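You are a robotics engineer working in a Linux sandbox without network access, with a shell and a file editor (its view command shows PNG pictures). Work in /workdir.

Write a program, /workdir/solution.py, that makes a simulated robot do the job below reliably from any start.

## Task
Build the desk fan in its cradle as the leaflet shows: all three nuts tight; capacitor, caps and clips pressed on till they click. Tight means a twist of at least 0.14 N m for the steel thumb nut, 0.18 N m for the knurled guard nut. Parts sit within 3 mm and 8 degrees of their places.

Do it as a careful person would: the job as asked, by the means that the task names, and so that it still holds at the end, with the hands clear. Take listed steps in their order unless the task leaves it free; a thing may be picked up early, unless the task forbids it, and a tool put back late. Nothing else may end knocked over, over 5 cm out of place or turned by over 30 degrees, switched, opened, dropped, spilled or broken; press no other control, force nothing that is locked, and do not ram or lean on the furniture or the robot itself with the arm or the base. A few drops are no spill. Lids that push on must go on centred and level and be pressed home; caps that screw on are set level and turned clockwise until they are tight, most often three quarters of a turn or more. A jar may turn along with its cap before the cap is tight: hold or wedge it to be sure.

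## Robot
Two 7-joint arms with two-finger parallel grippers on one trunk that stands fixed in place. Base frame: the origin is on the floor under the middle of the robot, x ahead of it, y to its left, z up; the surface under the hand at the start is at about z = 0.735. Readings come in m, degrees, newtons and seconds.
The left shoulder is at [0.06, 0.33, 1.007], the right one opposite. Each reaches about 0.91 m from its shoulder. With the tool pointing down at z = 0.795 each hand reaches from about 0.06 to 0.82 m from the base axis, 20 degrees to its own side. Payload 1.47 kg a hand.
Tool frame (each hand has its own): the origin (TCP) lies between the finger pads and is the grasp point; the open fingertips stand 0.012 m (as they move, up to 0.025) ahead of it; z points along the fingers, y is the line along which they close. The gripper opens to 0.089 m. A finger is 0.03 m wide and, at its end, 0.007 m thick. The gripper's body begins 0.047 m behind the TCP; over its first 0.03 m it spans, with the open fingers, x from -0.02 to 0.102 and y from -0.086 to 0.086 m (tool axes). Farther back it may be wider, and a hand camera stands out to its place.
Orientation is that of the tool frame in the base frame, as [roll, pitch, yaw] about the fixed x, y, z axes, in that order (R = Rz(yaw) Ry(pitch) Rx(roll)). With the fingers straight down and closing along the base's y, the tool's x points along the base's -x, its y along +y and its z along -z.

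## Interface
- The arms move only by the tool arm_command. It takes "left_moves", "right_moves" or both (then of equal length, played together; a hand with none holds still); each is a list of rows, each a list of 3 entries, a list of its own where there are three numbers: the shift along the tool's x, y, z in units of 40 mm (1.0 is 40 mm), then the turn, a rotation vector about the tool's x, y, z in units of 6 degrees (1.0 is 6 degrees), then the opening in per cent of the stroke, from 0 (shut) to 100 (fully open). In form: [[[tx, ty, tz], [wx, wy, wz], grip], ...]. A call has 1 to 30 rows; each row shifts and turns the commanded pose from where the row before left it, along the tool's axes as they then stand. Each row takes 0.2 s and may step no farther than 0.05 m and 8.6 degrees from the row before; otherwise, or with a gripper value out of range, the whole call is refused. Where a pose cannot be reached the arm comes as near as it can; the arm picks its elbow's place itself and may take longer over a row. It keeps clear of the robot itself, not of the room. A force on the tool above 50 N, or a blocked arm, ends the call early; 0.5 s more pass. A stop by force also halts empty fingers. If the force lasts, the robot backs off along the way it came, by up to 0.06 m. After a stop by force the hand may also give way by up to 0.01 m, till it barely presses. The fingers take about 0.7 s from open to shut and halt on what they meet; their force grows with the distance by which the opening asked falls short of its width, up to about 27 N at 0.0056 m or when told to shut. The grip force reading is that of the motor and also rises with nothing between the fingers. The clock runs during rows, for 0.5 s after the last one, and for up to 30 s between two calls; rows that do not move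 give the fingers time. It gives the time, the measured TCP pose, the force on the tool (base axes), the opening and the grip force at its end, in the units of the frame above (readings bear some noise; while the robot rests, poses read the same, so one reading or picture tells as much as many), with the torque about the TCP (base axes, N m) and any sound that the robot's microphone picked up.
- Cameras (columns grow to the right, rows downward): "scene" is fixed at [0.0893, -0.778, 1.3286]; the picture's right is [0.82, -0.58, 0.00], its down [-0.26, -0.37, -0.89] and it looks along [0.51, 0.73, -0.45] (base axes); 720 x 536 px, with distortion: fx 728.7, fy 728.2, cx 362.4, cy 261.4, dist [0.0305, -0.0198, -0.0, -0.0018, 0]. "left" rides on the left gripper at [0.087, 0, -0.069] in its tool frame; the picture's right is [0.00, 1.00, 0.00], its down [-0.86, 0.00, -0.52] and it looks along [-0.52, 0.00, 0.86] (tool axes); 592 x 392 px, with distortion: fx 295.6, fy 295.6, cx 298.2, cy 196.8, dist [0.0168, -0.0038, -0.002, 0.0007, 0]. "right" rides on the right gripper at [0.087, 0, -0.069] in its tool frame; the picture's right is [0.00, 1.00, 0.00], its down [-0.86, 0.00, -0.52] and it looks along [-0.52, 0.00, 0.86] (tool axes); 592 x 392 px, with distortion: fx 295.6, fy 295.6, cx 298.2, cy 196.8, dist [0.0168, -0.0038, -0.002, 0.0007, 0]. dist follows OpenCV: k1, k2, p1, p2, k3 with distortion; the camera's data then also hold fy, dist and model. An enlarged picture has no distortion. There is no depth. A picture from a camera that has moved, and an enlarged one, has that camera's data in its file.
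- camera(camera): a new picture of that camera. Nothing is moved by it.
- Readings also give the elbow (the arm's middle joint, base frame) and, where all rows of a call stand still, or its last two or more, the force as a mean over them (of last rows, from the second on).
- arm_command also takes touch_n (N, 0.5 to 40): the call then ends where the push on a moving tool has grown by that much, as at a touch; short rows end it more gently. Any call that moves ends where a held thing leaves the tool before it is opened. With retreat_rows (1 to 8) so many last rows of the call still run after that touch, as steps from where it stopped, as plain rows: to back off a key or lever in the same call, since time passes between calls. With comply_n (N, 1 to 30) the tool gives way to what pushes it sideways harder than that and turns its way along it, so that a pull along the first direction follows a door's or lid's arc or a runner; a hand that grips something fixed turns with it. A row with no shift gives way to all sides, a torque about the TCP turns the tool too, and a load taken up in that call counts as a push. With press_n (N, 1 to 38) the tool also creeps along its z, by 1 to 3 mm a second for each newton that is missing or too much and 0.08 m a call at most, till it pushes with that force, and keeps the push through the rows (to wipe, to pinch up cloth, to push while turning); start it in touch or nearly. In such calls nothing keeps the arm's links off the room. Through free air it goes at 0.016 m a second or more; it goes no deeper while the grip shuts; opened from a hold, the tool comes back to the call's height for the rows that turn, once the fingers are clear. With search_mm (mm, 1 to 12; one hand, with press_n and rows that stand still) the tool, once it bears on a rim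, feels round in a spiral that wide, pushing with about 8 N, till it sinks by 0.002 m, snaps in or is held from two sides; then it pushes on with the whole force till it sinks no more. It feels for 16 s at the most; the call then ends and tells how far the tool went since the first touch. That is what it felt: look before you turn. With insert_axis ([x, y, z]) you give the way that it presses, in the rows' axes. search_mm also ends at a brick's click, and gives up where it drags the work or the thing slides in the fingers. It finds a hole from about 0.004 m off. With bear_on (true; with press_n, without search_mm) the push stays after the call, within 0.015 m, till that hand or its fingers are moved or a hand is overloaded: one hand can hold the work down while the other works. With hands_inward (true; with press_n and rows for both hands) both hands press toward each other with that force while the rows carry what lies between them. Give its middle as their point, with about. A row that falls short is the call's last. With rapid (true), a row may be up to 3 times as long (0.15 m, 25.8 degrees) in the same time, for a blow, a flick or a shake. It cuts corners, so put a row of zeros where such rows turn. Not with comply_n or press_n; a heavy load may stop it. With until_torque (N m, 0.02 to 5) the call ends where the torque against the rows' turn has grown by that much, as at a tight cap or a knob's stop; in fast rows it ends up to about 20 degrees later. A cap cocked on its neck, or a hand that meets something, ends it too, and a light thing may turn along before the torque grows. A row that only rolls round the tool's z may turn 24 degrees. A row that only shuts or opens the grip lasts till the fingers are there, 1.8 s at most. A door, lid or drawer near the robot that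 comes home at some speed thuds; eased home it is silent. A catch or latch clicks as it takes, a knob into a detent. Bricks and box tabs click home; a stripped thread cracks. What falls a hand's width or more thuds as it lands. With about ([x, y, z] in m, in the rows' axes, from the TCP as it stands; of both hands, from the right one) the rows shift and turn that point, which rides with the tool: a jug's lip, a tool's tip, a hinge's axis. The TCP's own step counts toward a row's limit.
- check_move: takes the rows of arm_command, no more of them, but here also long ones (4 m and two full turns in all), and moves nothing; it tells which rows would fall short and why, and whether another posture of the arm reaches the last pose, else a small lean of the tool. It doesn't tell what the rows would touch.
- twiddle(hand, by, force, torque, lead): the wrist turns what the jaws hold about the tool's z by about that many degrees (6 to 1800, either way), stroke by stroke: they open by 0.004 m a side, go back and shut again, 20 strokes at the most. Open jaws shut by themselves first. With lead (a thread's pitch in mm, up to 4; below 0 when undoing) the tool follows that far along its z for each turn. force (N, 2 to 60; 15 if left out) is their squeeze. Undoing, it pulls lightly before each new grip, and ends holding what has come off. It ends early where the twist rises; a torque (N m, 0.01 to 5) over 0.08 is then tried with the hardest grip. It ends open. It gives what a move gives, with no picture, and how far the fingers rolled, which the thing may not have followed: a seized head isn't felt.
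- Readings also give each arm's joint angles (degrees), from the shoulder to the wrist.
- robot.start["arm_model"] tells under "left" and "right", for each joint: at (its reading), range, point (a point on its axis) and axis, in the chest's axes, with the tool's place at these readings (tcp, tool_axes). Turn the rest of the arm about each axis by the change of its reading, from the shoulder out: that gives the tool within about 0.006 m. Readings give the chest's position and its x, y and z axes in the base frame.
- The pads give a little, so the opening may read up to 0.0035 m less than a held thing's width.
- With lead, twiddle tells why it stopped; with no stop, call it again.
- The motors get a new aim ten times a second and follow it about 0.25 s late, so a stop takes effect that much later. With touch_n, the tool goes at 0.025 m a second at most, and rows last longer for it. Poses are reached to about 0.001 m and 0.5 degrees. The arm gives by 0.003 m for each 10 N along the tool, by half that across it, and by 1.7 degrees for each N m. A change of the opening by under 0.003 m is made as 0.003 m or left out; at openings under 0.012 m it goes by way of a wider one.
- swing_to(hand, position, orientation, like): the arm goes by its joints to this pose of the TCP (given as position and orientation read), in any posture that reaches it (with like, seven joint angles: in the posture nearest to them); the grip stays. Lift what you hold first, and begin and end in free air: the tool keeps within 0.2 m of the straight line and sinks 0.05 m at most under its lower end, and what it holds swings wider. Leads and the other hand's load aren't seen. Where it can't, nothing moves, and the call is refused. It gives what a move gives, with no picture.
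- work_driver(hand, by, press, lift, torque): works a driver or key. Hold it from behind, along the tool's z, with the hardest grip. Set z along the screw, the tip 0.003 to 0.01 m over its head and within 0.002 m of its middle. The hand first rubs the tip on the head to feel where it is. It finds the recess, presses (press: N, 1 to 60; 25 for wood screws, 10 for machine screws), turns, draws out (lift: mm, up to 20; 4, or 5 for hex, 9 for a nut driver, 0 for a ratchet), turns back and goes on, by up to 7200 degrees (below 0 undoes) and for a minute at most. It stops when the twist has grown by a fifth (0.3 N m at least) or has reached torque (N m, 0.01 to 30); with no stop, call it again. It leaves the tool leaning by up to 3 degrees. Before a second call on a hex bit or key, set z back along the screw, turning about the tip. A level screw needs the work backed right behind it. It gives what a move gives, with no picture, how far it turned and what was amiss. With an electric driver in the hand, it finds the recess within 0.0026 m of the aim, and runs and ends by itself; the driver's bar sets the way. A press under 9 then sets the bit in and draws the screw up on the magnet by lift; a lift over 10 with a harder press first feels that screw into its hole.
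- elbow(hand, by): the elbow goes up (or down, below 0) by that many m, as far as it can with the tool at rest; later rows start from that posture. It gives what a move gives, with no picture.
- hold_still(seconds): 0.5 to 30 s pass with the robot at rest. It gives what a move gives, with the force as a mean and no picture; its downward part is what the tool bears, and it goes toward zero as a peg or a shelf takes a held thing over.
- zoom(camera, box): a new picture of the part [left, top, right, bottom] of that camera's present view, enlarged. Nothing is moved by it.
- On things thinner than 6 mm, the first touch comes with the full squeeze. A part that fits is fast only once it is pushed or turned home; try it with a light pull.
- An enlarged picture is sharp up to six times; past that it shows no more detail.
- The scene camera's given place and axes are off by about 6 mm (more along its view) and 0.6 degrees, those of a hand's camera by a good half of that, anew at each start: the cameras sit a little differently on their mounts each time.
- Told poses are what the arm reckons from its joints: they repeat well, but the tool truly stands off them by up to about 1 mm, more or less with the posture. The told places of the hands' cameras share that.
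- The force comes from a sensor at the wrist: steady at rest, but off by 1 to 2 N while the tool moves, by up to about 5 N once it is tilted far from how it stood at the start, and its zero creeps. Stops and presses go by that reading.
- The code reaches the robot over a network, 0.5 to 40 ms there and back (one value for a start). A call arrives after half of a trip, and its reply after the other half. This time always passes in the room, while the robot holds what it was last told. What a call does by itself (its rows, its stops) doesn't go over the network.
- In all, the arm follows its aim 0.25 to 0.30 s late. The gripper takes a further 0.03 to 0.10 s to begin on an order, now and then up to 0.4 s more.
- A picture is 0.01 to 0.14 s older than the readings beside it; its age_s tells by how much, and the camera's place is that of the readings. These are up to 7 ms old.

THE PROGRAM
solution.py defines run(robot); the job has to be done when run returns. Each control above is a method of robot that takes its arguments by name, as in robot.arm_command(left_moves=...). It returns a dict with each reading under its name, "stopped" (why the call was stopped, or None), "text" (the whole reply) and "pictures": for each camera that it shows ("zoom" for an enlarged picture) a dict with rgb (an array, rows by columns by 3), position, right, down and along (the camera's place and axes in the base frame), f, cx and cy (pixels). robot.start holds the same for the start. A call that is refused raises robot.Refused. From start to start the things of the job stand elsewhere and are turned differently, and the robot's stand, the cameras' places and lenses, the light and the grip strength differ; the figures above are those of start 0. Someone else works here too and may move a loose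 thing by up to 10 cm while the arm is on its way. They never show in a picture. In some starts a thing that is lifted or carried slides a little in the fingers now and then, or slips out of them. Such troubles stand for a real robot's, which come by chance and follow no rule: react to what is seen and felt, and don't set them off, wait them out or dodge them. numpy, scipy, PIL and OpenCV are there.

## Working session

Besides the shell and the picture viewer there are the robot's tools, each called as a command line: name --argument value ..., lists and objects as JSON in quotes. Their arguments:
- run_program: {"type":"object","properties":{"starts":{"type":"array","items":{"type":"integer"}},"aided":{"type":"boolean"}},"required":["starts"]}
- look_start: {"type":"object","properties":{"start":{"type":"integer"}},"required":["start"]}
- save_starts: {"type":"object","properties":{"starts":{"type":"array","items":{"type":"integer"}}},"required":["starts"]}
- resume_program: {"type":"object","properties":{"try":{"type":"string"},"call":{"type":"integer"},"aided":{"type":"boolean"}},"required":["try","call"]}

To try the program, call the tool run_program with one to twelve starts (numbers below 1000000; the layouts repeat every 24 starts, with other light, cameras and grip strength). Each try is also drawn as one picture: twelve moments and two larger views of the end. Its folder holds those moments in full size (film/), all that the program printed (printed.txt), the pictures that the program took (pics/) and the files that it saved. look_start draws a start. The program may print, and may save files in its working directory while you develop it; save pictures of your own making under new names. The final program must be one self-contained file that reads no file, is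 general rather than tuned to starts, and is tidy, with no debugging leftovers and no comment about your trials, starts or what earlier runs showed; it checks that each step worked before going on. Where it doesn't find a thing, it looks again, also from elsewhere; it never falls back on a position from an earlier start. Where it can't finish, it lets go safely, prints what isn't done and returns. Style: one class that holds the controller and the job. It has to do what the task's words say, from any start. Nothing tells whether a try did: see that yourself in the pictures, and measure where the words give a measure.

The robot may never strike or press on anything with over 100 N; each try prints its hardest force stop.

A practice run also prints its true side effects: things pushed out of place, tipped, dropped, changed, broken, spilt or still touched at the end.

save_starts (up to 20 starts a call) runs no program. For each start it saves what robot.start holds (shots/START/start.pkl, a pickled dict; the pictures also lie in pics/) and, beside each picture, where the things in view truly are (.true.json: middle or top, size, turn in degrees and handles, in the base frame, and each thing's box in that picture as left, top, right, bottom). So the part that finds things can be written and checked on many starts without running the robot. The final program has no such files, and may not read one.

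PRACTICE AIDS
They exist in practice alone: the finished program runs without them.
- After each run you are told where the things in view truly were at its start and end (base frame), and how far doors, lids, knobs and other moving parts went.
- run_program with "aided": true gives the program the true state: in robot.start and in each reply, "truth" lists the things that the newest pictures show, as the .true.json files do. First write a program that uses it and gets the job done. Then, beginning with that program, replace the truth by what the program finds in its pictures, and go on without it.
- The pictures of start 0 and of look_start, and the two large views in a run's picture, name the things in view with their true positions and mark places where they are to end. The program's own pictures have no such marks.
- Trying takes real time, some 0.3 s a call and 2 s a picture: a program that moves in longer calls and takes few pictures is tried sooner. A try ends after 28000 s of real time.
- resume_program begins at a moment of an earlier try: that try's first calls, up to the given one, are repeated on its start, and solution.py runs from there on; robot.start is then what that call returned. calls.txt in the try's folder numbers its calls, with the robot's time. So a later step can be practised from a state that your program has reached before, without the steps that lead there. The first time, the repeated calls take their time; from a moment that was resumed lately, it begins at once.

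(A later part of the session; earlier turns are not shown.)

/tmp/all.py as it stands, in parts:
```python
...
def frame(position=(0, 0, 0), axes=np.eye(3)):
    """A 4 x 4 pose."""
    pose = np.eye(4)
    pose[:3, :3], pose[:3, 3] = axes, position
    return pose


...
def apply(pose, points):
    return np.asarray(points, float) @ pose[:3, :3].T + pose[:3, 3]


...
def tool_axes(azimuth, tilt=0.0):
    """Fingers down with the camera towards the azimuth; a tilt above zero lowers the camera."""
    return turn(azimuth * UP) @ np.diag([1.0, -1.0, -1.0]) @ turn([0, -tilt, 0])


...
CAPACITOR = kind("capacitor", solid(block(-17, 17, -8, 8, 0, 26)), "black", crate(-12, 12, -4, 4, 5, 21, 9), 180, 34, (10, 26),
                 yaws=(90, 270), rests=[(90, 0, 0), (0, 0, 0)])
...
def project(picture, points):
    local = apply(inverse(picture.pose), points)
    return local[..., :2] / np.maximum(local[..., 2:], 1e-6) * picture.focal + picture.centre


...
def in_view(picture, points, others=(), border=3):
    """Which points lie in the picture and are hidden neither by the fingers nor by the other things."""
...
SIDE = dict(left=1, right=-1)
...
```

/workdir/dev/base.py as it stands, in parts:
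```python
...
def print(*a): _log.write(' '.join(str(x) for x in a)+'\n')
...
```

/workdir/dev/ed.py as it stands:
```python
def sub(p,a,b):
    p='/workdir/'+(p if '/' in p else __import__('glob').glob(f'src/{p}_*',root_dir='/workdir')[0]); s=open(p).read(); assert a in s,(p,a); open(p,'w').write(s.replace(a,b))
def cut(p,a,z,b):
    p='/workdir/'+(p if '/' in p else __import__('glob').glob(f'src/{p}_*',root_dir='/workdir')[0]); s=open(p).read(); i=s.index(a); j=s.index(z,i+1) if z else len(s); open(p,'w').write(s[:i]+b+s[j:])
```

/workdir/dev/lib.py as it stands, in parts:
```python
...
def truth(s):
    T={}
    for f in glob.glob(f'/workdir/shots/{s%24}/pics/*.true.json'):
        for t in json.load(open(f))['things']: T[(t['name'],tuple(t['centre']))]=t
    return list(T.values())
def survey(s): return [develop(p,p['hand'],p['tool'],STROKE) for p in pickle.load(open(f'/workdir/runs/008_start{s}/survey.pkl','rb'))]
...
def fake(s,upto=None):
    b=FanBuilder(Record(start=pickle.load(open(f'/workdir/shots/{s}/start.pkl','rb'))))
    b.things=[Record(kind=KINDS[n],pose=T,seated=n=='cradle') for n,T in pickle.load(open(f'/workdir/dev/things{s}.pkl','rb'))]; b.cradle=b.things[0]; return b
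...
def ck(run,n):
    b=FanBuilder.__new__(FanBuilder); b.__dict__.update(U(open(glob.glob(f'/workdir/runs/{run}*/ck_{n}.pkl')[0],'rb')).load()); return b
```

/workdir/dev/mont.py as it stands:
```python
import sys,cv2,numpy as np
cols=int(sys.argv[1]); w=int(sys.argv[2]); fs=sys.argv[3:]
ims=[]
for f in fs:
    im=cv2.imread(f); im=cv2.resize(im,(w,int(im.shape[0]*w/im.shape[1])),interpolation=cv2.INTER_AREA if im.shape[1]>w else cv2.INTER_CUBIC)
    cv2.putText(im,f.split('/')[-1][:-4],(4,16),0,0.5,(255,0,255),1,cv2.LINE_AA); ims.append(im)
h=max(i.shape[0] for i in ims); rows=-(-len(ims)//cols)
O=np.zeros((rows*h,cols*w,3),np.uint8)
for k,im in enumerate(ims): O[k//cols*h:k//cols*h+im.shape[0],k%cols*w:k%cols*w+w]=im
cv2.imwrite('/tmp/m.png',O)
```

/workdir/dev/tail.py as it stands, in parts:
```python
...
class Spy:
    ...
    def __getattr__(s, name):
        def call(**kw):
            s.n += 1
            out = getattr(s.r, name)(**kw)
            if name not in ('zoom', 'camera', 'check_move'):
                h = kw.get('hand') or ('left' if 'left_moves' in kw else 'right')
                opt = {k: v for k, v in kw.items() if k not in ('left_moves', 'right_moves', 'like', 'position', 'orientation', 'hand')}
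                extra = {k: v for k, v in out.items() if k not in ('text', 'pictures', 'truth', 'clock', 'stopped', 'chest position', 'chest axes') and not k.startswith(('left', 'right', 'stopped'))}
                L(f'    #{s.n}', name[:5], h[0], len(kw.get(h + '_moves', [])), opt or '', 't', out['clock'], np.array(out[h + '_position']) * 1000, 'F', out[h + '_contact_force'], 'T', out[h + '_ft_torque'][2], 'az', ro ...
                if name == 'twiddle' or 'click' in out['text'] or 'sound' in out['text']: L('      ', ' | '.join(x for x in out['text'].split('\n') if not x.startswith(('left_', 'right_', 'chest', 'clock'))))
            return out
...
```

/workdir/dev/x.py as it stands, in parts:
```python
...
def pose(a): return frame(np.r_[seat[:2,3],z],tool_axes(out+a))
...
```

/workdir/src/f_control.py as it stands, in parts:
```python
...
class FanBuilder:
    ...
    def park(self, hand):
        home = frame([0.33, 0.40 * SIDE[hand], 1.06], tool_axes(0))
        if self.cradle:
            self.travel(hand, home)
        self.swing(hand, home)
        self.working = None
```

```bash
cd /workdir; sed -i "s/'chest axes') and/'chest axes', 'stops so far') and/" dev/tail.py; sed -i "s/ {'stops so far[^}]*}//" runs/019_start0/log.txt; dev/ls 200 | head -40; grep -n -i "stop\|N" runs/019_start0/calls.txt | grep -v "arm_command$\|zoom$\|swing_to$" | head; ls runs/019_start0 runs/019_start0/film
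```

```text
STEP 11 rear guard
 plan 0s rear guard ('left', (1.5), 0, 0, (21.0), 'open', 15, 'az', 30, 30)
 take_stock 18s rear guard 0.63 [760. 299.] 0; front guard 0.63 [752. -228.] 0; propeller 0.66 [584. 345.] 0; wooden stand 0.66 [804. -90.] 0; badge cap 0.57 [717. 156.] 0; guard nut 0.61 
 plan 0s rear guard ('left', (1.5), 0, 0, (21.0), 'open', 15, 'az', 30, 30)
 fit1 refit rear guard sup 0.64 col 1.00 d [-0.1 0.6 0.5] [-0. -0. -0.1] at [255.5 -120. 2.6] slant 0.00
 #449 arm_c l 4 {'touch_n': 6} t 850.50 [718.3 370.8 782.9] F [-0.4, 0.2, 0.6] T 0.00 az 30 w 14.80 0.10 
 fit2 refit rear guard sup 0.60 col 1.00 d [0.1 0. -0. ] [-0. -0. 0.1] at [255.5 -120.1 2.6] slant 0.00
 fit3 weigh_up rear guard sup 0.59 col 1.00 d [0. -0.3 0.5] [1. 0. 0.5] at [255.6 -118.4 20.9] slant 1.13
 fit4 weigh_up rear guard sup 0.57 col 1.00 d [-0.1 -0. 0.2] [0.2 -0. -0. ] at [-0.1 1.8 154.9] slant 0.52
 fit5 sight cradle sup 0.42 col 0.00 d [-0.1 0.3 0. ] [0. 0. -0.] at [0.3 0.1 0. ] slant 0.00
 #458 arm_c l 4 {'touch_n': 5} t 860.30 [597.2 115.9 926.5] F [-0.2, 0.1, -0.2] T 0.00 az 30 w 4.70 24.90 
 #459 arm_c l 14 {'touch_n': 6} t 863.70 [598.5 116.6 875.1] F [-0.8, 1.6, 2.5] T 0.00 az 30 w 4.70 25.00 
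 insert 11s height 94.43
 fit6 refit rear guard sup 0.58 col 1.00 d [0.8 0. 2. ] [-0. 0. -0.1] at [0. -0.8 98.3] slant 0.05
STEP 12 guard nut
 plan 0s guard nut ('left', (1.0), 0, 0, (2.5), 'open', 46, 'az', -15, -30)
 fit7 refit guard nut sup 0.45 col 1.00 d [-0.8 1.5 0.3] [0. 0. -0.] at [192.1 93.8 0.4] slant 0.00
 #466 arm_c l 4 {'touch_n': 6} t 872.90 [546.4 235.7 761.5] F [-0.1, 0.0, 0.3] T 0.00 az -15 w 46.00 0.10 
 fit8 refit guard nut sup 0.48 col 1.00 d [-0.1 0.1 0.4] [0. 0. -0.] at [192.2 93.9 0.8] slant 0.00
 fit9 weigh_up guard nut sup 0.46 col 0.50 d [0.3 0.2 0. ] [0. -0.5 0. ] at [191.8 93.5 20.4] slant 0.54
 fit10 weigh_up guard nut sup 0.41 col 0.00 d [0.1 0. -0.1] [0. -0.2 0. ] at [-0.3 -0.1 155.2] slant 0.25
 fit11 sight cradle sup 0.46 col 0.00 d [-0.3 0.3 0.1] [0. -0. -0.1] at [0.3 0.3 0.1] slant 0.00
 #475 arm_c l 4 {'touch_n': 5} t 882.60 [639.2 43.9 905.8] F [-0.1, 0.2, 0.4] T 0.00 az -30 w 34.80 26.80 
 #476 arm_c l 11 {'touch_n': 6} t 885.40 [639.3 44.3 866.6] F [0.7, 0.2, 0.1] T 0.03 az -30 w 34.80 26.80 
 insert 10s height 105.89
 #479 arm_c l 6 {'until_torque': 0.23399999999999999} t 891.60 [639.9 43.3 860.2] F [-3.1, 2.3, 1.6] T 0.03 az -150 w 34.80 27.00 
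 #481 arm_c l 6 {'until_torque': 0.23399999999999999} t 897.10 [639.9 43.2 860.1] F [-0.1, 0.9, 0.7] T -0.02 az -150 w 34.80 27.10 
 #483 arm_c l 6 {'until_torque': 0.23399999999999999} t 902.00 [639.7 43.3 860.2] F [-2.1, 1.8, 0.5] T 0.03 az -150 w 34.80 27.10 
 #485 arm_c l 6 {'until_torque': 0.23399999999999999} t 906.80 [639.6 43.1 860. ] F [-2.0, 1.4, 0.9] T 0.04 az -151 w 34.80 27.10 
 #487 arm_c l 6 {'until_torque': 0.23399999999999999} t 911.60 [640.1 43.4 860.2] F [0.5, 0.4, 0.2] T 0.02 az -150 w 34.80 26.80 
 #489 arm_c l 6 {'until_torque': 0.23399999999999999} t 916.50 [640.1 43.3 859.8] F [1.1, -0.1, 0.5] T -0.03 az -150 w 34.80 26.60 
 #491 arm_c l 6 {'until_torque': 0.23399999999999999} t 921.40 [639.9 43.4 860.2] F [0.0, 0.7, 0.4] T -0.03 az -150 w 34.80 26.60 
 #493 arm_c l 6 {'until_torque': 0.23399999999999999} t 926.40 [640.2 43.4 859.7] F [0.6, -0.3, 0.4] T -0.01 az -150 w 34.80 27.00 
 #495 arm_c l 6 {'until_torque': 0.23399999999999999} t 931.20 [639.8 43.5 860.1] F [1.8, -0.1, 0.6] T 0.05 az -150 w 34.80 27.10 
 #497 arm_c l 6 {'until_torque': 0.23399999999999999} t 935.20 [640. 43.8 860.5] F [0.4, 2.1, 0.2] T -0.28 az -40 w 34.80 26.80 row 2: the torque grew by the amou
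 fit12 refit guard nut sup 0.39 col 1.00 d [0. 0. 2.1] [0.2 0.2 0. ] at [0. -0. 100.9] slant 0.26
STEP 13 propeller
 plan 0s propeller ('left', (1.6), 0, 0, (12.8), 'open', 38, 'az', -15, -15)
 fit13 refit propeller sup 0.58 col 1.00 d [-0.7 1. 0.9] [0. 0. 0.1] at [301.8 55.8 1.2] slant 0.00
 #507 arm_c l 4 {'touch_n': 6} t 948.60 [584.6 345.1 773.5] F [-0.1, -0.1, 0.5] T 0.00 az -15 w 38.00 0.10 
runs/019_start0:
calls.txt
ck_12.pkl
ck_13.pkl
ck_14.pkl
f001.jpg
f001.pkl
f002.jpg
f002.pkl
f003.jpg
f003.pkl
f004.jpg
f004.pkl
f005.jpg
f005.pkl
f006.jpg
f006.pkl
f007.jpg
f007.pkl
f008.jpg
f008.pkl
f009.jpg
f009.pkl
f010.jpg
f010.pkl
f011.jpg
f011.pkl
f012.jpg
f012.pkl
f013.jpg
f013.pkl
f014.jpg
f014.pkl
f015.jpg
f015.pkl
f016.jpg
f016.pkl
f017.jpg
f017.pkl
f018.jpg
f018.pkl
film
film.png
log.txt
pics
printed.txt
solution.py

runs/019_start0/film:
00_361s.png
01_407s.png
02_430s.png
03_480s.png
04_536s.png
05_566s.png
06_637s.png
07_673s.png
08_747s.png
09_840s.png
10_885s.png
11_964s.png
```

View /workdir/runs/019_start0/film.png

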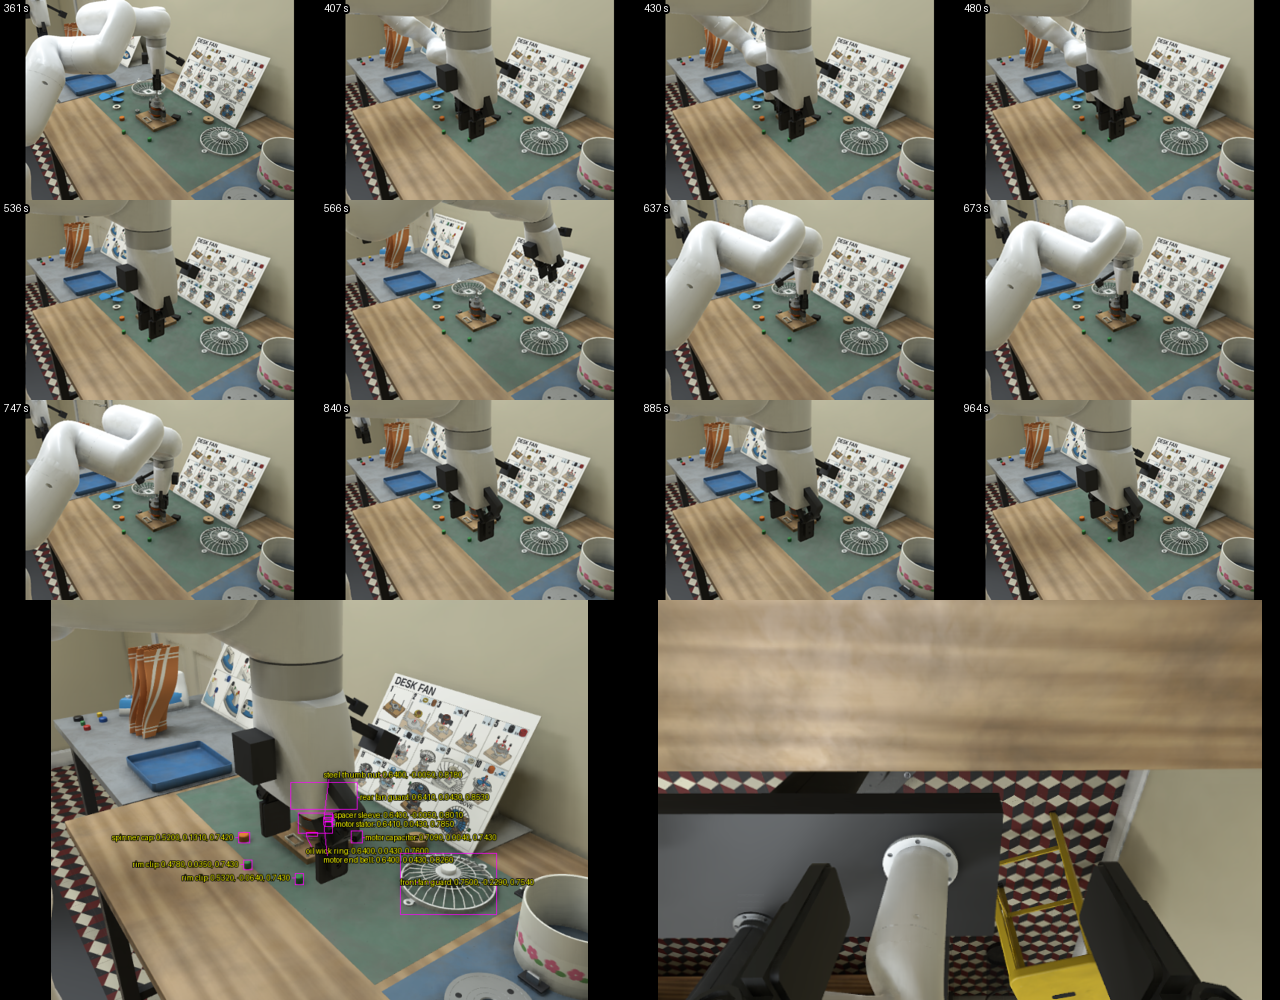

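```bash
cd /workdir; head -12 runs/019_start0/log.txt | cut -c1-230; grep -c "stops so far" runs/018_start0/log.txt; dev/ls 400 018_start0 | head -24; cat runs/019_start0/printed.txt; sed -n '205,225p' runs/018_start0/calls.txt | tr '\n' ';'; echo; sed -n '205,225p' runs/019_start0/calls.txt | tr '\n' ';'
```

```text
STEP 11 rear guard
  plan 0s rear guard ('left', np.float64(1.5), 0, 0, np.float64(21.0), 'open', 15, 'az', 30, 30)
    #406 arm_c r 30  t 765.30 [ 243.5 -314.4 1061.3] F [-0.9, -0.5, -0.5] T -0.01 az -14 w 29.60 0.10 
    #407 arm_c r 5  t 766.80 [ 243.6 -315.4 1121.6] F [-0.7, -0.5, -0.5] T 0.00 az -14 w 29.60 0.10 
    #408 arm_c r 10  t 769.80 [ 329.6 -401.7 1060.1] F [-0.8, -0.4, -0.3] T -0.01 az 0 w 88.30 0.10 
    #409 swing r 0  t 770.80 [ 330.  -401.  1060.1] F [-0.8, -0.3, -0.4] T -0.01 az 0 w 88.30 0.10 
    #410 arm_c l 12  t 773.80 [ 302.7  238.9 1039.2] F [-0.4, 0.3, -0.1] T -0.02 az 0 w 88.70 0.10 
    #413 arm_c l 2  t 774.90 [ 302.4  239.1 1079.4] F [-0.5, 0.0, 0.0] T -0.01 az 0 w 88.70 0.00 
    #414 swing l 0  t 776.30 [ 302.6  239.6 1079.1] F [-0.3, 0.1, 0.0] T -0.01 az 0 w 88.70 0.20 
    #415 arm_c l 14  t 779.70 [ 502.3  299.7 1039.2] F [-0.2, -0.1, 0.2] T 0.01 az 0 w 88.70 0.10 
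    #418 arm_c l 2  t 780.80 [ 502.3  300.1 1079.8] F [-0.5, 0.0, 0.3] T 0.00 az 0 w 88.70 0.00 
    #419 swing l 0  t 781.90 [ 502.9  299.6 1079.1] F [-0.3, 0.4, 0.2] T -0.02 az 0 w 88.70 0.00 
0
STEP 8 thumb nut
 plan 0s thumb nut None
 plan 0s thumb nut ('left', (1.6), 0, 0, (5.0), 'open', 30, 'az', -15, -60)
 fit1 refit thumb nut sup 0.61 col 1.00 d [0.5 -0.3 0.1] [0. 0. -0.] at [106.2 35.5 0.1] slant 0.00
 #216 arm_c l 4 {'touch_n': 6} t 378.70 [605. 148.9 764.8] F [-0.1, 0.2, 0.0] T -0.01 az -15 w 29.60 0.00 
 fit2 refit thumb nut sup 0.65 col 1.00 d [-0.2 0.2 0.2] [-0. 0. -0.] at [106.4 35.8 0.3] slant 0.00
 fit3 weigh_up thumb nut sup 0.64 col 1.00 d [0.2 0.5 0. ] [-0. -0.4 -0. ] at [105.6 36.2 20.6] slant 0.38
 fit4 weigh_up thumb nut sup 0.57 col 1.00 d [0.1 0. -0.1] [-0. 0.1 -0. ] at [47.3 -0.1 103. ] slant 0.34
 fit5 sight cradle sup 0.60 col 0.00 d [-0.3 0.4 0. ] [-0. -0. -0.] at [0.4 0.3 0. ] slant 0.00
 #225 arm_c l 4 {'touch_n': 5} t 386.60 [640.2 91. 857. ] F [-0.2, 0.2, -0.3] T 0.00 az -60 w 19.20 26.30 
 #226 arm_c l 4 {'touch_n': 6} t 388.10 [640.2 91.6 849.3] F [-0.2, 0.2, -0.3] T 0.00 az -60 w 19.20 27.00 row 4: TOUCH 
 #227 arm_c l 2 {'press_n': 8, 'search_mm': 3} t 395.10 [639.4 92.2 845.9] F [0.7, -0.2, -0.2] T 0.00 az -60 w 19.20 26.70 row 2: SANK {'went since t
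 insert 20s height 81.32
 #230 arm_c l 6 {'until_torque': 0.18200000000000002} t 400.60 [639.3 91.4 841.4] F [-3.0, 1.7, -0.1] T 0.00 az -150 w 19.20 26.50 
 #232 arm_c l 6 {'until_torque': 0.18200000000000002} t 405.60 [639.2 91.6 842. ] F [-2.4, 2.0, 1.0] T 0.00 az -151 w 19.20 26.50 
 #234 arm_c l 6 {'until_torque': 0.18200000000000002} t 410.40 [638.9 91.2 841.5] F [-3.6, 0.8, 0.3] T 0.01 az -150 w 19.20 27.00 
 #236 arm_c l 6 {'until_torque': 0.18200000000000002} t 415.30 [638.8 91.2 841.6] F [-4.4, 0.8, 1.0] T 0.02 az -151 w 19.20 26.90 
 #238 arm_c l 6 {'until_torque': 0.18200000000000002} t 420.70 [639. 91.5 841.7] F [-4.3, 1.3, 0.3] T 0.02 az -151 w 19.20 27.20 
 #240 arm_c l 6 {'until_torque': 0.18200000000000002} t 425.60 [638.9 91.4 842.5] F [-4.1, 1.1, 0.5] T -0.01 az -150 w 19.20 27.50 
 #242 arm_c l 6 {'until_torque': 0.18200000000000002} t 431.80 [639.4 91.5 841.9] F [-2.5, 3.3, -0.3] T 0.02 az -150 w 19.20 27.10 
 #244 arm_c l 6 {'until_torque': 0.18200000000000002} t 436.60 [638.6 91. 841.9] F [-4.2, 3.9, 0.7] T 0.02 az -151 w 19.20 26.70 
 #246 arm_c l 6 {'until_torque': 0.18200000000000002} t 442.00 [638.7 91.3 842.5] F [-5.4, 3.8, 1.4] T -0.01 az -151 w 19.20 26.40 
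 #248 arm_c l 6 {'until_torque': 0.18200000000000002} t 447.30 [638.9 91.4 841.7] F [-3.4, 3.9, 0.1] T 0.03 az -150 w 19.20 27.00 
 #250 arm_c l 6 {'until_torque': 0.18200000000000002} t 452.50 [639. 91.2 842.4] F [-4.5, 4.1, 1.4] T 0.02 az -151 w 19.20 26.60 
the right hand did not get where it was sent
205 353.6 s arm_command;206 358.2 s arm_command;207 359.2 s arm_command;208 360.8 s arm_command;209 360.8 s zoom;210 367.4 s arm_command;211 368.4 s arm_command;212 370.0 s swing_to;213 375.8 s arm_command;214 375.8 s zoom;215 377.3 s arm_command;216 378.7 s arm_command;217 378.7 s zoom;218 379.8 s arm_command;219 381.1 s arm_command;220 381.2 s zoom;221 384.2 s arm_command;222 384.2 s zoom;223 384.3 s zoom;224 385.2 s arm_command;225 386.6 s arm_command;
205 353.6 s arm_command;206 358.2 s arm_command;207 359.2 s arm_command;208 360.8 s arm_command;209 360.8 s zoom;210 367.4 s arm_command;211 368.4 s arm_command;212 370.0 s swing_to;213 375.8 s arm_command;214 375.8 s zoom;215 377.3 s arm_command;216 378.7 s arm_command;217 378.7 s zoom;218 379.8 s arm_command;219 381.1 s arm_command;220 381.2 s zoom;221 382.6 s arm_command;222 382.6 s zoom;223 382.7 s zoom;224 383.6 s arm_command;225 384.9 s arm_command;
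```

```bash
cd /workdir; python3 - <<'E'
exec(open('dev/ed.py').read())
sub('f','home = frame([0.33, 0.40 * SIDE[hand], 1.06], tool_axes(0))','home = frame([0.40, 0.52 * SIDE[hand], 1.06], tool_axes(0))')
sub('dev/tail.py',"if name == 'twiddle' or 'click' in out['text'] or 'sound' in out['text']:","if name == 'twiddle' or 'press_n' in kw and 'search_mm' not in kw or 'click' in out['text'] or 'sound' in out['text']:")
E
dev/mk 19 019_start0 14
```

```text
['== checkpoint 14 call 520']
```

resume_program --try "019_start0" --call 520

```text
start 0: the program ran to its end; ended at 1101 s after 72 calls; force stops 0; side effects: df clip is still touched; picture: runs/020_start0/film.png
truly, at the start (base frame, m): bronze bush middle [0.345, 0.213, 0.741], turned 150.0 degrees; oil wick ring middle [0.541, -0.021, 0.739], turned 175.0 degrees; motor stator middle [0.409, -0.156, 0.753], turned 39.0 degrees; motor rotor middle [0.702, 0.096, 0.795], turned -148.0 degrees; thrust collar middle [0.762, 0.054, 0.74], turned 48.0 degrees; spacer sleeve middle [0.52, 0.049, 0.741], turned -14.0 degrees; spacer sleeve middle [0.558, -0.291, 0.741], turned 50.0 degrees; motor end bell middle [0.644, -0.093, 0.754], turned 175.0 degrees; rear fan guard middle [0.76, 0.298, 0.757], turned -90.0 degrees; fan propeller middle [0.585, 0.335, 0.744], turned -90.0 degrees; front fan guard middle [0.75, -0.229, 0.754], turned 0.0 degrees; steel thumb nut middle [0.605, 0.149, 0.741], turned -62.0 degrees; steel thumb nut middle [0.784, 0.004, 0.741], turned 4.0 degrees; motor capacitor middle [0.709, 0.004, 0.743], turned -63.0 degrees; knurled guard nut middle [0.547, 0.234, 0.74], turned -88.0 degrees; spinner cap middle [0.52, 0.131, 0.742], turned -53.0 degrees
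truly, at the end (base frame, m): oil wick ring middle [0.64, 0.043, 0.76], turned 83.0 degrees; motor stator middle [0.641, 0.043, 0.785], turned 90.0 degrees; spacer sleeve middle [0.64, -0.005, 0.801], turned 118.0 degrees; motor end bell middle [0.64, 0.043, 0.826], turned 89.0 degrees; rear fan guard middle [0.641, 0.043, 0.853], turned -90.0 degrees; fan propeller middle [0.64, 0.034, 0.857], turned -90.0 degrees; front fan guard middle [0.641, 0.044, 0.88], turned 90.0 degrees; steel thumb nut middle [0.611, 0.138, 0.741], turned 103.0 degrees; steel thumb nut middle [0.64, -0.005, 0.818], turned 3.0 degrees; motor capacitor middle [0.709, 0.004, 0.743], turned -63.0 degrees; knurled guard nut middle [0.64, 0.043, 0.839], turned -116.0 degrees; spinner cap middle [0.64, 0.043, 0.874], turned -72.0 degrees; rim clip middle [0.642, 0.139, 0.897], turned 176.0 degrees; rim clip middle [0.532, -0.064, 0.743], turned 82.0 degrees; guard cap middle [0.717, 0.155, 0.742], turned -176.0 degrees; desk fan leaflet middle [0.95, 0.012, 0.868], turned -91.0 degrees
the guard clip would not go home
 out = f(self, *a, **k); L(' ', name, f'{time.time() - t0:.0f}s', *show(self, a, out)); return out
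                            ~^^^^^^^^^^^^^^^
  File "solution.py", line 1197, in insert
    raise RuntimeError(f"the {step.kind.name} would not go home")
RuntimeError: the guard clip would not go home
```

```bash
cd /workdir; W=230 dev/ls 90 | grep -v "refit.*col 1.00"
```

```text
STEP 14 spinner cap
 plan 1s spinner cap ('left', (2.7), -12, 0, (3.0), 'open', 32, 'az', 15, 0)
 #524 arm_c l 4 {'touch_n': 6} t 971.00 [514.2 129.2 765. ] F [-0.2, 0.4, 0.0] T -0.01 az 15 w 32.50 0.10 
 fit3 weigh_up spinner cap sup 0.52 col 0.33 d [0. 0. -0.1] [-0.1 0.4 -0. ] at [87.5 120. 20.5] slant 0.33
 fit4 weigh_up spinner cap sup 0.56 col 0.38 d [0.2 0. -0.1] [-0. 0.2 -0. ] at [-0.7 -1. 156.4] slant 0.24
 fit5 sight rotor sup 0.00 col 0.00 d [0. 0. 0.] [0. 0. 0.] at [0.1 -0.1 20.9] slant 0.77
 #533 arm_c l 4 {'touch_n': 5} t 979.80 [635.5 43.1 910.6] F [-0.2, 0.2, 0.2] T 0.00 az 0 w 22.00 26.60 
 #534 arm_c l 5 {'touch_n': 6} t 981.40 [635.3 43. 898.1] F [-0.5, 0.6, 3.5] T -0.01 az 0 w 22.00 27.10 
 insert 9s height 133.36
 #535 arm_c l 8 {'press_n': 30} t 983.60 [639. 42.9 892.8] F [-16.0, 8.7, 27.5] T 0.02 az 0 w 21.70 26.70 {'heard': 'snap'}
 left joints allow a turn about the tool's z of: [230.0, -170.0] | heard: snap | stops so far: 3, the hardest at 60 N
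STEP 15 front guard
 plan 0s front guard ('right', (3.4), -12, 0, (29.500000000000004), 'open', 36, 'az', -30, 60)
 fit7 refit front guard sup 0.59 col 0.72 d [-1.8 0.3 0.6] [-0. -0. -0.] at [-272.3 -110.2 1.3] slant 0.00
 #545 arm_c r 4 {'touch_n': 6} t 1005.50 [745.5 -225.8 793. ] F [-0.9, 0.0, -0.3] T 0.00 az -29 w 36.50 0.10 
 fit8 refit front guard sup 0.52 col 0.32 d [-0.2 0.3 0.4] [0. 0. -0.1] at [-272. -110. 1.7] slant 0.00
 fit9 weigh_up front guard sup 0.54 col 0.24 d [-0. -0.1 0.1] [0. 0.1 0. ] at [-272.2 -110.1 21.6] slant 0.12
 fit10 weigh_up front guard sup 0.50 col 0.50 d [0.1 -0.2 0.1] [-0.1 -0.1 -0.1] at [0.5 0.6 163.2] slant 0.13
 fit11 sight rear guard sup 0.51 col 0.39 d [0.7 0.1 -0.2] [-0. -0. 0.2] at [0.1 -1.5 98.1] slant 0.05
 #554 arm_c r 4 {'touch_n': 5} t 1015.30 [637.4 38.1 944.9] F [-1.2, -0.9, -0.6] T -0.02 az 60 w 27.60 27.00 
 #555 arm_c r 9 {'touch_n': 6} t 1018.00 [638.1 38.2 919. ] F [-1.1, -0.9, 0.6] T -0.12 az 61 w 27.60 27.00 row 9: TOUCH 
 #556 arm_c r 2 {'press_n': 8, 'search_mm': 3} t 1029.20 [638.3 38.4 918.5] F [-2.6, -2.3, 2.8] T -0.04 az 62 w 27.60 26.90 row 2: SANK {'went since the first touch': [0.0, 0.0001, -0.000
 insert 41s height 126.75
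STEP 16 guard clip
 plan 1s guard clip ('left', (4.3), 0, -8, (4.0), 'open', 24, 'az', -45, -90)
 plan 2s guard clip ('left', (4.6), 0, -8, (4.0), 'open', 24, 'az', -30, -90)
 #566 arm_c l 4 {'touch_n': 6} t 1053.90 [472.5 41.2 763.2] F [-0.2, 0.0, 0.6] T 0.00 az -45 w 24.30 0.00 
 fit14 refit guard clip sup 0.47 col 0.53 d [-0.2 0.4 0.1] [0. 0. -0.] at [-7.1 163.2 0.2] slant 0.00
 fit15 weigh_up guard clip sup 0.55 col 0.60 d [0.3 -0.7 0.1] [-0.1 -0.6 -0.1] at [-7.1 162.7 20.6] slant 0.60
 fit16 weigh_up guard clip sup 0.54 col 1.00 d [0.1 -0. -0.1] [-0. -0.2 -0. ] at [95.6 -1.5 155.3] slant 0.16
 fit17 sight rear guard sup 0.39 col 0.00 d [-0.2 -0. -0. ] [-0. -0. 0.] at [-0. -0.6 98.3] slant 0.05
 #575 arm_c l 4 {'touch_n': 5} t 1063.20 [641.2 147.8 908. ] F [-0.1, 0.3, 0.4] T 0.00 az -90 w 14.80 27.00 
 #576 arm_c l 6 {'touch_n': 6} t 1064.70 [641. 147.4 900.8] F [0.5, 0.7, 1.1] T 0.00 az -90 w 14.80 26.60 row 5: TOUCH 
 #577 arm_c l 2 {'press_n': 8, 'search_mm': 3} t 1072.50 [638.1 147.8 893.4] F [1.0, 0.6, 1.4] T 0.01 az -91 w 14.80 26.60 row 2: SANK {'went since the first touch': [-0.0028, 0.0005, 0.0001
 fit18 weigh_up guard clip sup 0.52 col 0.68 d [0. 0. -0.1] [-0. -0.2 0. ] at [95.9 2.5 155. ] slant 1.33
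 fit19 sight rear guard sup 0.36 col 0.00 d [-1.3 -0.3 -0. ] [-0. -0. 0.4] at [-0.2 0.5 98.3] slant 0.05
 #582 arm_c l 4 {'touch_n': 5} t 1076.20 [637.7 148. 907.4] F [-0.3, 0.2, 0.4] T 0.00 az -90 w 14.80 27.90 
 #583 arm_c l 6 {'touch_n': 6} t 1078.20 [638.9 147.4 893.6] F [-0.2, 0.9, 1.5] T 0.01 az -90 w 14.80 26.40 row 6: TOUCH 
 #584 arm_c l 2 {'press_n': 8, 'search_mm': 3} t 1085.20 [637.5 147.6 893.5] F [-0.4, 0.6, 1.3] T 0.00 az -90 w 14.80 26.60 row 2: SANK {'went since the first touch': [-0.0013, 0.0002, 0.000
 fit20 weigh_up guard clip sup 0.53 col 0.82 d [0. -0. -0.1] [0. -0.3 -0. ] at [96.6 2.1 155.5] slant 1.45
 fit21 sight rear guard sup 0.31 col 0.00 d [-1.1 0.1 0. ] [-0. -0. 0.2] at [0.1 0.3 98.3] slant 0.05
 #589 arm_c l 4 {'touch_n': 5} t 1089.00 [639. 148.5 907.7] F [-0.3, 0.2, 0.6] T 0.00 az -90 w 14.80 26.90 
 #590 arm_c l 6 {'touch_n': 6} t 1091.00 [638.8 148. 893.5] F [-0.5, 0.0, 1.2] T 0.00 az -90 w 14.80 26.80 row 6: TOUCH 
 #591 arm_c l 2 {'press_n': 8, 'search_mm': 3} t 1099.90 [641.4 148.4 893.2] F [-1.9, 0.8, 2.5] T -0.02 az -89 w 14.80 26.90 row 2: SANK {'went since the first touch': [0.0027, 0.0002, 0.000
Traceback (most recent call last):
RuntimeError: the guard clip would not go home
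```

```bash
cd /workdir; cat > /tmp/c3.py <<'E'
exec(open('/workdir/dev/lib.py').read())
print(ck('019',14).table)
k=0
for s in (4,5,7,8,10,11,16,23):
    b=fake(s); th=[t for t in b.things if t.kind is CAPACITOR]
    if not th: print(s,'none'); continue
    T=th[0].pose; P=survey(s)
    P=[p for p in P if in_view(p,apply(T,CAPACITOR.shape.skin)).mean()>.95]
    P.sort(key=lambda p:-(p.pose[:3,3]-T[:3,3])@T[:3,2])
    print(s,T[:3,3],T[:3,2],len(P))
    for p in (P[0],P[-1]):
        u=project(p,apply(T,CAPACITOR.shape.middle)).astype(int); im=cv2.copyMakeBorder(p.rgb[:,:,::-1].astype('u1'),60,60,60,60,0)[u[1]:u[1]+120,u[0]:u[0]+120]
        cv2.imwrite(f'/tmp/k{k:02d}.png',cv2.resize(im,None,fx=2,fy=2,interpolation=cv2.INTER_CUBIC)); k+=1
E
rm -f /tmp/k??.png; OMP_NUM_THREADS=1 python3 /tmp/c3.py; python3 dev/mont.py 6 200 /tmp/k??.png; cp /tmp/m.png /tmp/m1.png; python3 dev/mont.py 3 420 runs/020_start0/f0{05,11,12,17,19}.jpg runs/019_start0/f017.jpg
```

```text
0.7355360199344027
4 [0.5  0.21 0.74] [-1.   -0.05 -0.  ] 4
5 [0.5  0.11 0.74] [-0.18  0.98 -0.  ] 2
7 [0.64 0.11 0.74] [ 0.68 -0.73  0.  ] 6
8 [0.55 0.04 0.74] [-0.3   0.95  0.  ] 4
10 [0.6  0.09 0.74] [-0.65  0.76 -0.  ] 4
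11 [ 0.36 -0.22  0.74] [-0.81  0.59  0.  ] 2
16 [0.8  0.31 0.74] [-0.36 -0.93 -0.  ] 3
23 [0.74 0.25 0.73] [-0.  0.  1.] 3
```

View /tmp/m1.png

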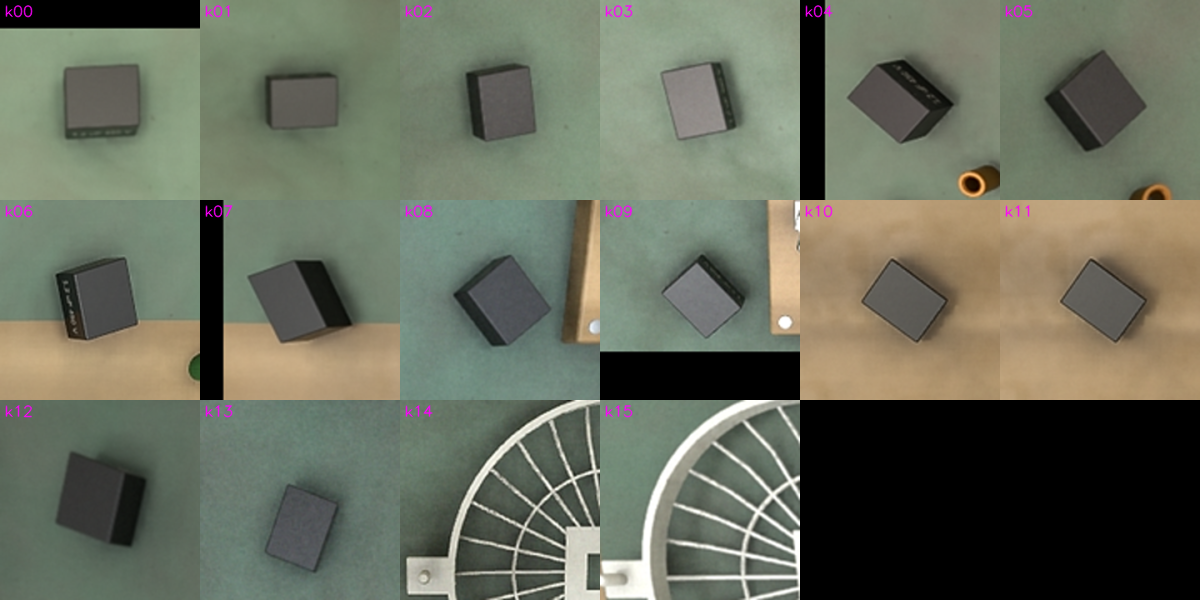

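View /tmp/m.png

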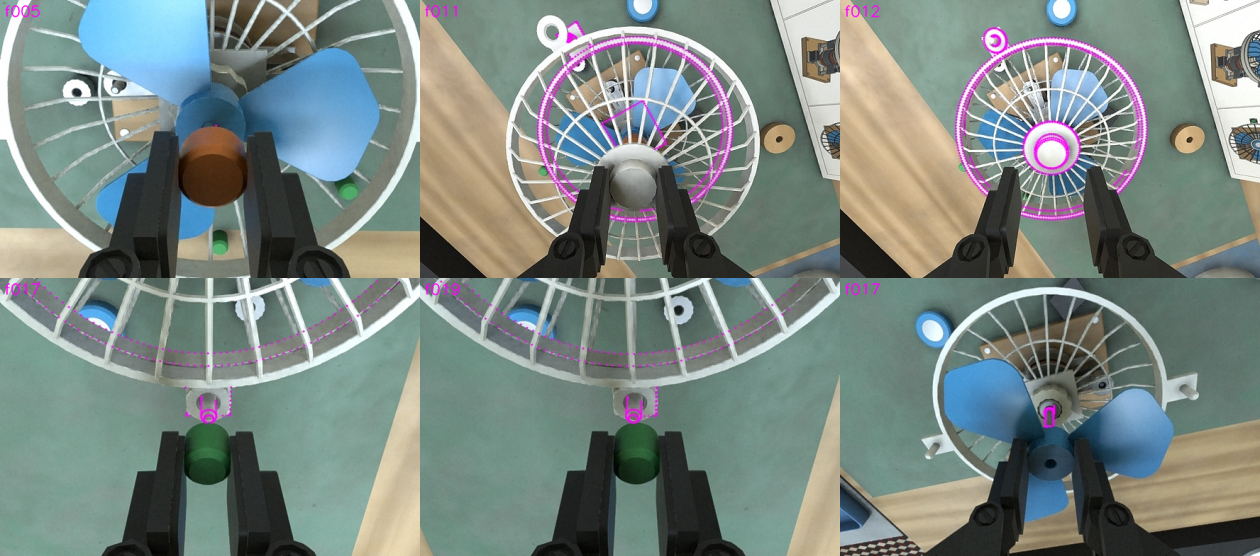

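```bash
cd /workdir; cat /tmp/c2.py; cat > /tmp/c4.py <<'E'
exec(open('/workdir/dev/lib.py').read())
for s in range(24):
    T=truth(s); r=[t for t in T if t['name']=='motor rotor']; c=[t for t in T if t['name']=='motor capacitor']
    print(s,[(t['centre'],t.get('size')) for t in r],[t['centre'] for t in c])
E
python3 /tmp/c4.py | cut -c1-150; ls runs | grep 008
```

```text
exec(open('/workdir/dev/lib.py').read())
def fake(s):
    st=pickle.load(open(f'/workdir/shots/{s}/start.pkl','rb')); b=FanBuilder(Record(start=st)); return b
for s in map(int,sys.argv[1:]):
    t0=time.time(); P=survey(s); TR=truth(s); b=fake(s)
    b.cradle=b.find(P,CRADLE,CRADLE.rests,[])[0]; b.cradle.seated=True; b.things=[b.cradle]; t1=time.time()
    def who(e):
        c=apply(e.pose,e.kind.shape.middle)
        if not any(e.kind is k for k in NAMES.values()): return '?'
        return '*' if any(NAMES.get(t['name']) is e.kind and np.linalg.norm((t['centre']-c)[:2])<0.018 for t in TR) else 'x'
    out=[]
    for k in LOOSE:
        F=b.find(P,k,k.rests,b.things); b.things+=F[:k.count]
        if k.name in "rotor thumb nut capacitor spacer sleeve": out.append(k.name.replace(' ','')[:7]+' '+','.join(f'{e.score*100:.0f}{who(e)}' for e in F[:k.count+1]))
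    print(s,f'{t1-t0:.0f}s {time.time()-t1:.0f}s','; '.join(out))
    pickle.dump([(t.kind.name,t.pose) for t in b.things],open(f'/workdir/dev/things{s}.pkl','wb'))
0 [([0.702, 0.096, 0.795], [0.034, 0.034, 0.12])] [[0.709, 0.004, 0.743]]
1 [([0.703, 0.093, 0.795], [0.034, 0.034, 0.12])] [[0.663, -0.081, 0.743]]
2 [([0.566, -0.021, 0.795], [0.034, 0.034, 0.12])] [[0.799, 0.167, 0.743]]
3 [([0.775, 0.048, 0.752], [0.034, 0.034, 0.12])] [[0.426, 0.278, 0.743]]
4 [([0.72, -0.032, 0.795], [0.034, 0.034, 0.12])] [[0.493, 0.212, 0.743]]
5 [([0.732, -0.091, 0.752], [0.034, 0.034, 0.12])] [[0.503, 0.125, 0.743]]
6 [([0.564, 0.115, 0.795], [0.034, 0.034, 0.12])] [[0.713, 0.11, 0.743]]
7 [([0.601, -0.392, 0.795], [0.034, 0.034, 0.12])] [[0.654, 0.095, 0.743]]
8 [([0.836, -0.024, 0.795], [0.034, 0.034, 0.12])] [[0.546, 0.048, 0.743]]
9 [([0.744, -0.004, 0.795], [0.034, 0.034, 0.12])] [[0.522, 0.142, 0.743]]
10 [([0.488, 0.033, 0.752], [0.034, 0.034, 0.12])] [[0.594, 0.098, 0.743]]
11 [([0.639, -0.214, 0.752], [0.034, 0.034, 0.12])] [[0.351, -0.215, 0.743]]
12 [([0.771, -0.131, 0.752], [0.034, 0.034, 0.12])] [[0.731, -0.063, 0.743]]
13 [([0.455, -0.169, 0.795], [0.034, 0.034, 0.12])] [[0.683, 0.049, 0.743]]
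14 [([0.657, 0.071, 0.795], [0.034, 0.034, 0.12])] [[0.528, 0.137, 0.743]]
15 [([0.765, -0.027, 0.795], [0.034, 0.034, 0.12])] [[0.679, -0.003, 0.743]]
16 [([0.565, -0.135, 0.795], [0.034, 0.034, 0.12])] [[0.781, 0.3, 0.743]]
17 [([0.495, 0.019, 0.795], [0.034, 0.034, 0.12])] [[0.4, 0.375, 0.743]]
18 [([0.767, 0.105, 0.795], [0.034, 0.034, 0.12])] [[0.464, 0.008, 0.743]]
19 [([0.601, -0.277, 0.795], [0.034, 0.034, 0.12])] [[0.727, -0.103, 0.743]]
20 [([0.644, 0.057, 0.795], [0.034, 0.034, 0.12])] [[0.422, 0.134, 0.743]]
21 [([0.528, 0.072, 0.795], [0.034, 0.034, 0.12])] [[0.589, -0.115, 0.743]]
22 [([0.525, -0.18, 0.795], [0.034, 0.034, 0.12])] [[0.329, 0.239, 0.743]]
23 [([0.714, -0.196, 0.795], [0.034, 0.034, 0.12])] [[0.553, 0.163, 0.743]]
008_start10
008_start11
008_start16
008_start23
008_start4
008_start5
008_start7
008_start8
```

```bash
cd /workdir; export OMP_NUM_THREADS=1; (python3 /tmp/c2.py 4 5 7 8 & python3 /tmp/c2.py 10 11 16 23; wait) 2>&1 | cut -c1-200
```

```text
4 24s 43s rotor 55*,26x; thumbnu 69*,59*,27x; capacit 53*,30x; spacers 52*,48*
5 33s 60s rotor 39*,28x; thumbnu 59*,58*,40x; capacit 58*,32x; spacers 56*,55*
7 14s 37s rotor 52*,30x; thumbnu 71*,61*; capacit 54*,37x; spacers 55*,51*,28x
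8 20s 54s rotor 56*; thumbnu 70*,61*,26x; capacit 61*,33x; spacers 60*,56*
10 28s 53s rotor 41*,28x; thumbnu 63*,62*,26x; capacit 54*,36x; spacers 62*,56*
11 17s 46s rotor 36*,29x; thumbnu 65*,65*; capacit 46*,33x; spacers 58*,58*
16 21s 44s rotor 52*,40x; thumbnu 74*,61*,30x; capacit 52*,32x; spacers 56*,54*,52*
23 24s 63s rotor 49*,36x; thumbnu 61*,55*,29x; capacit 49*,35x; spacers 55*,54*,47*
```

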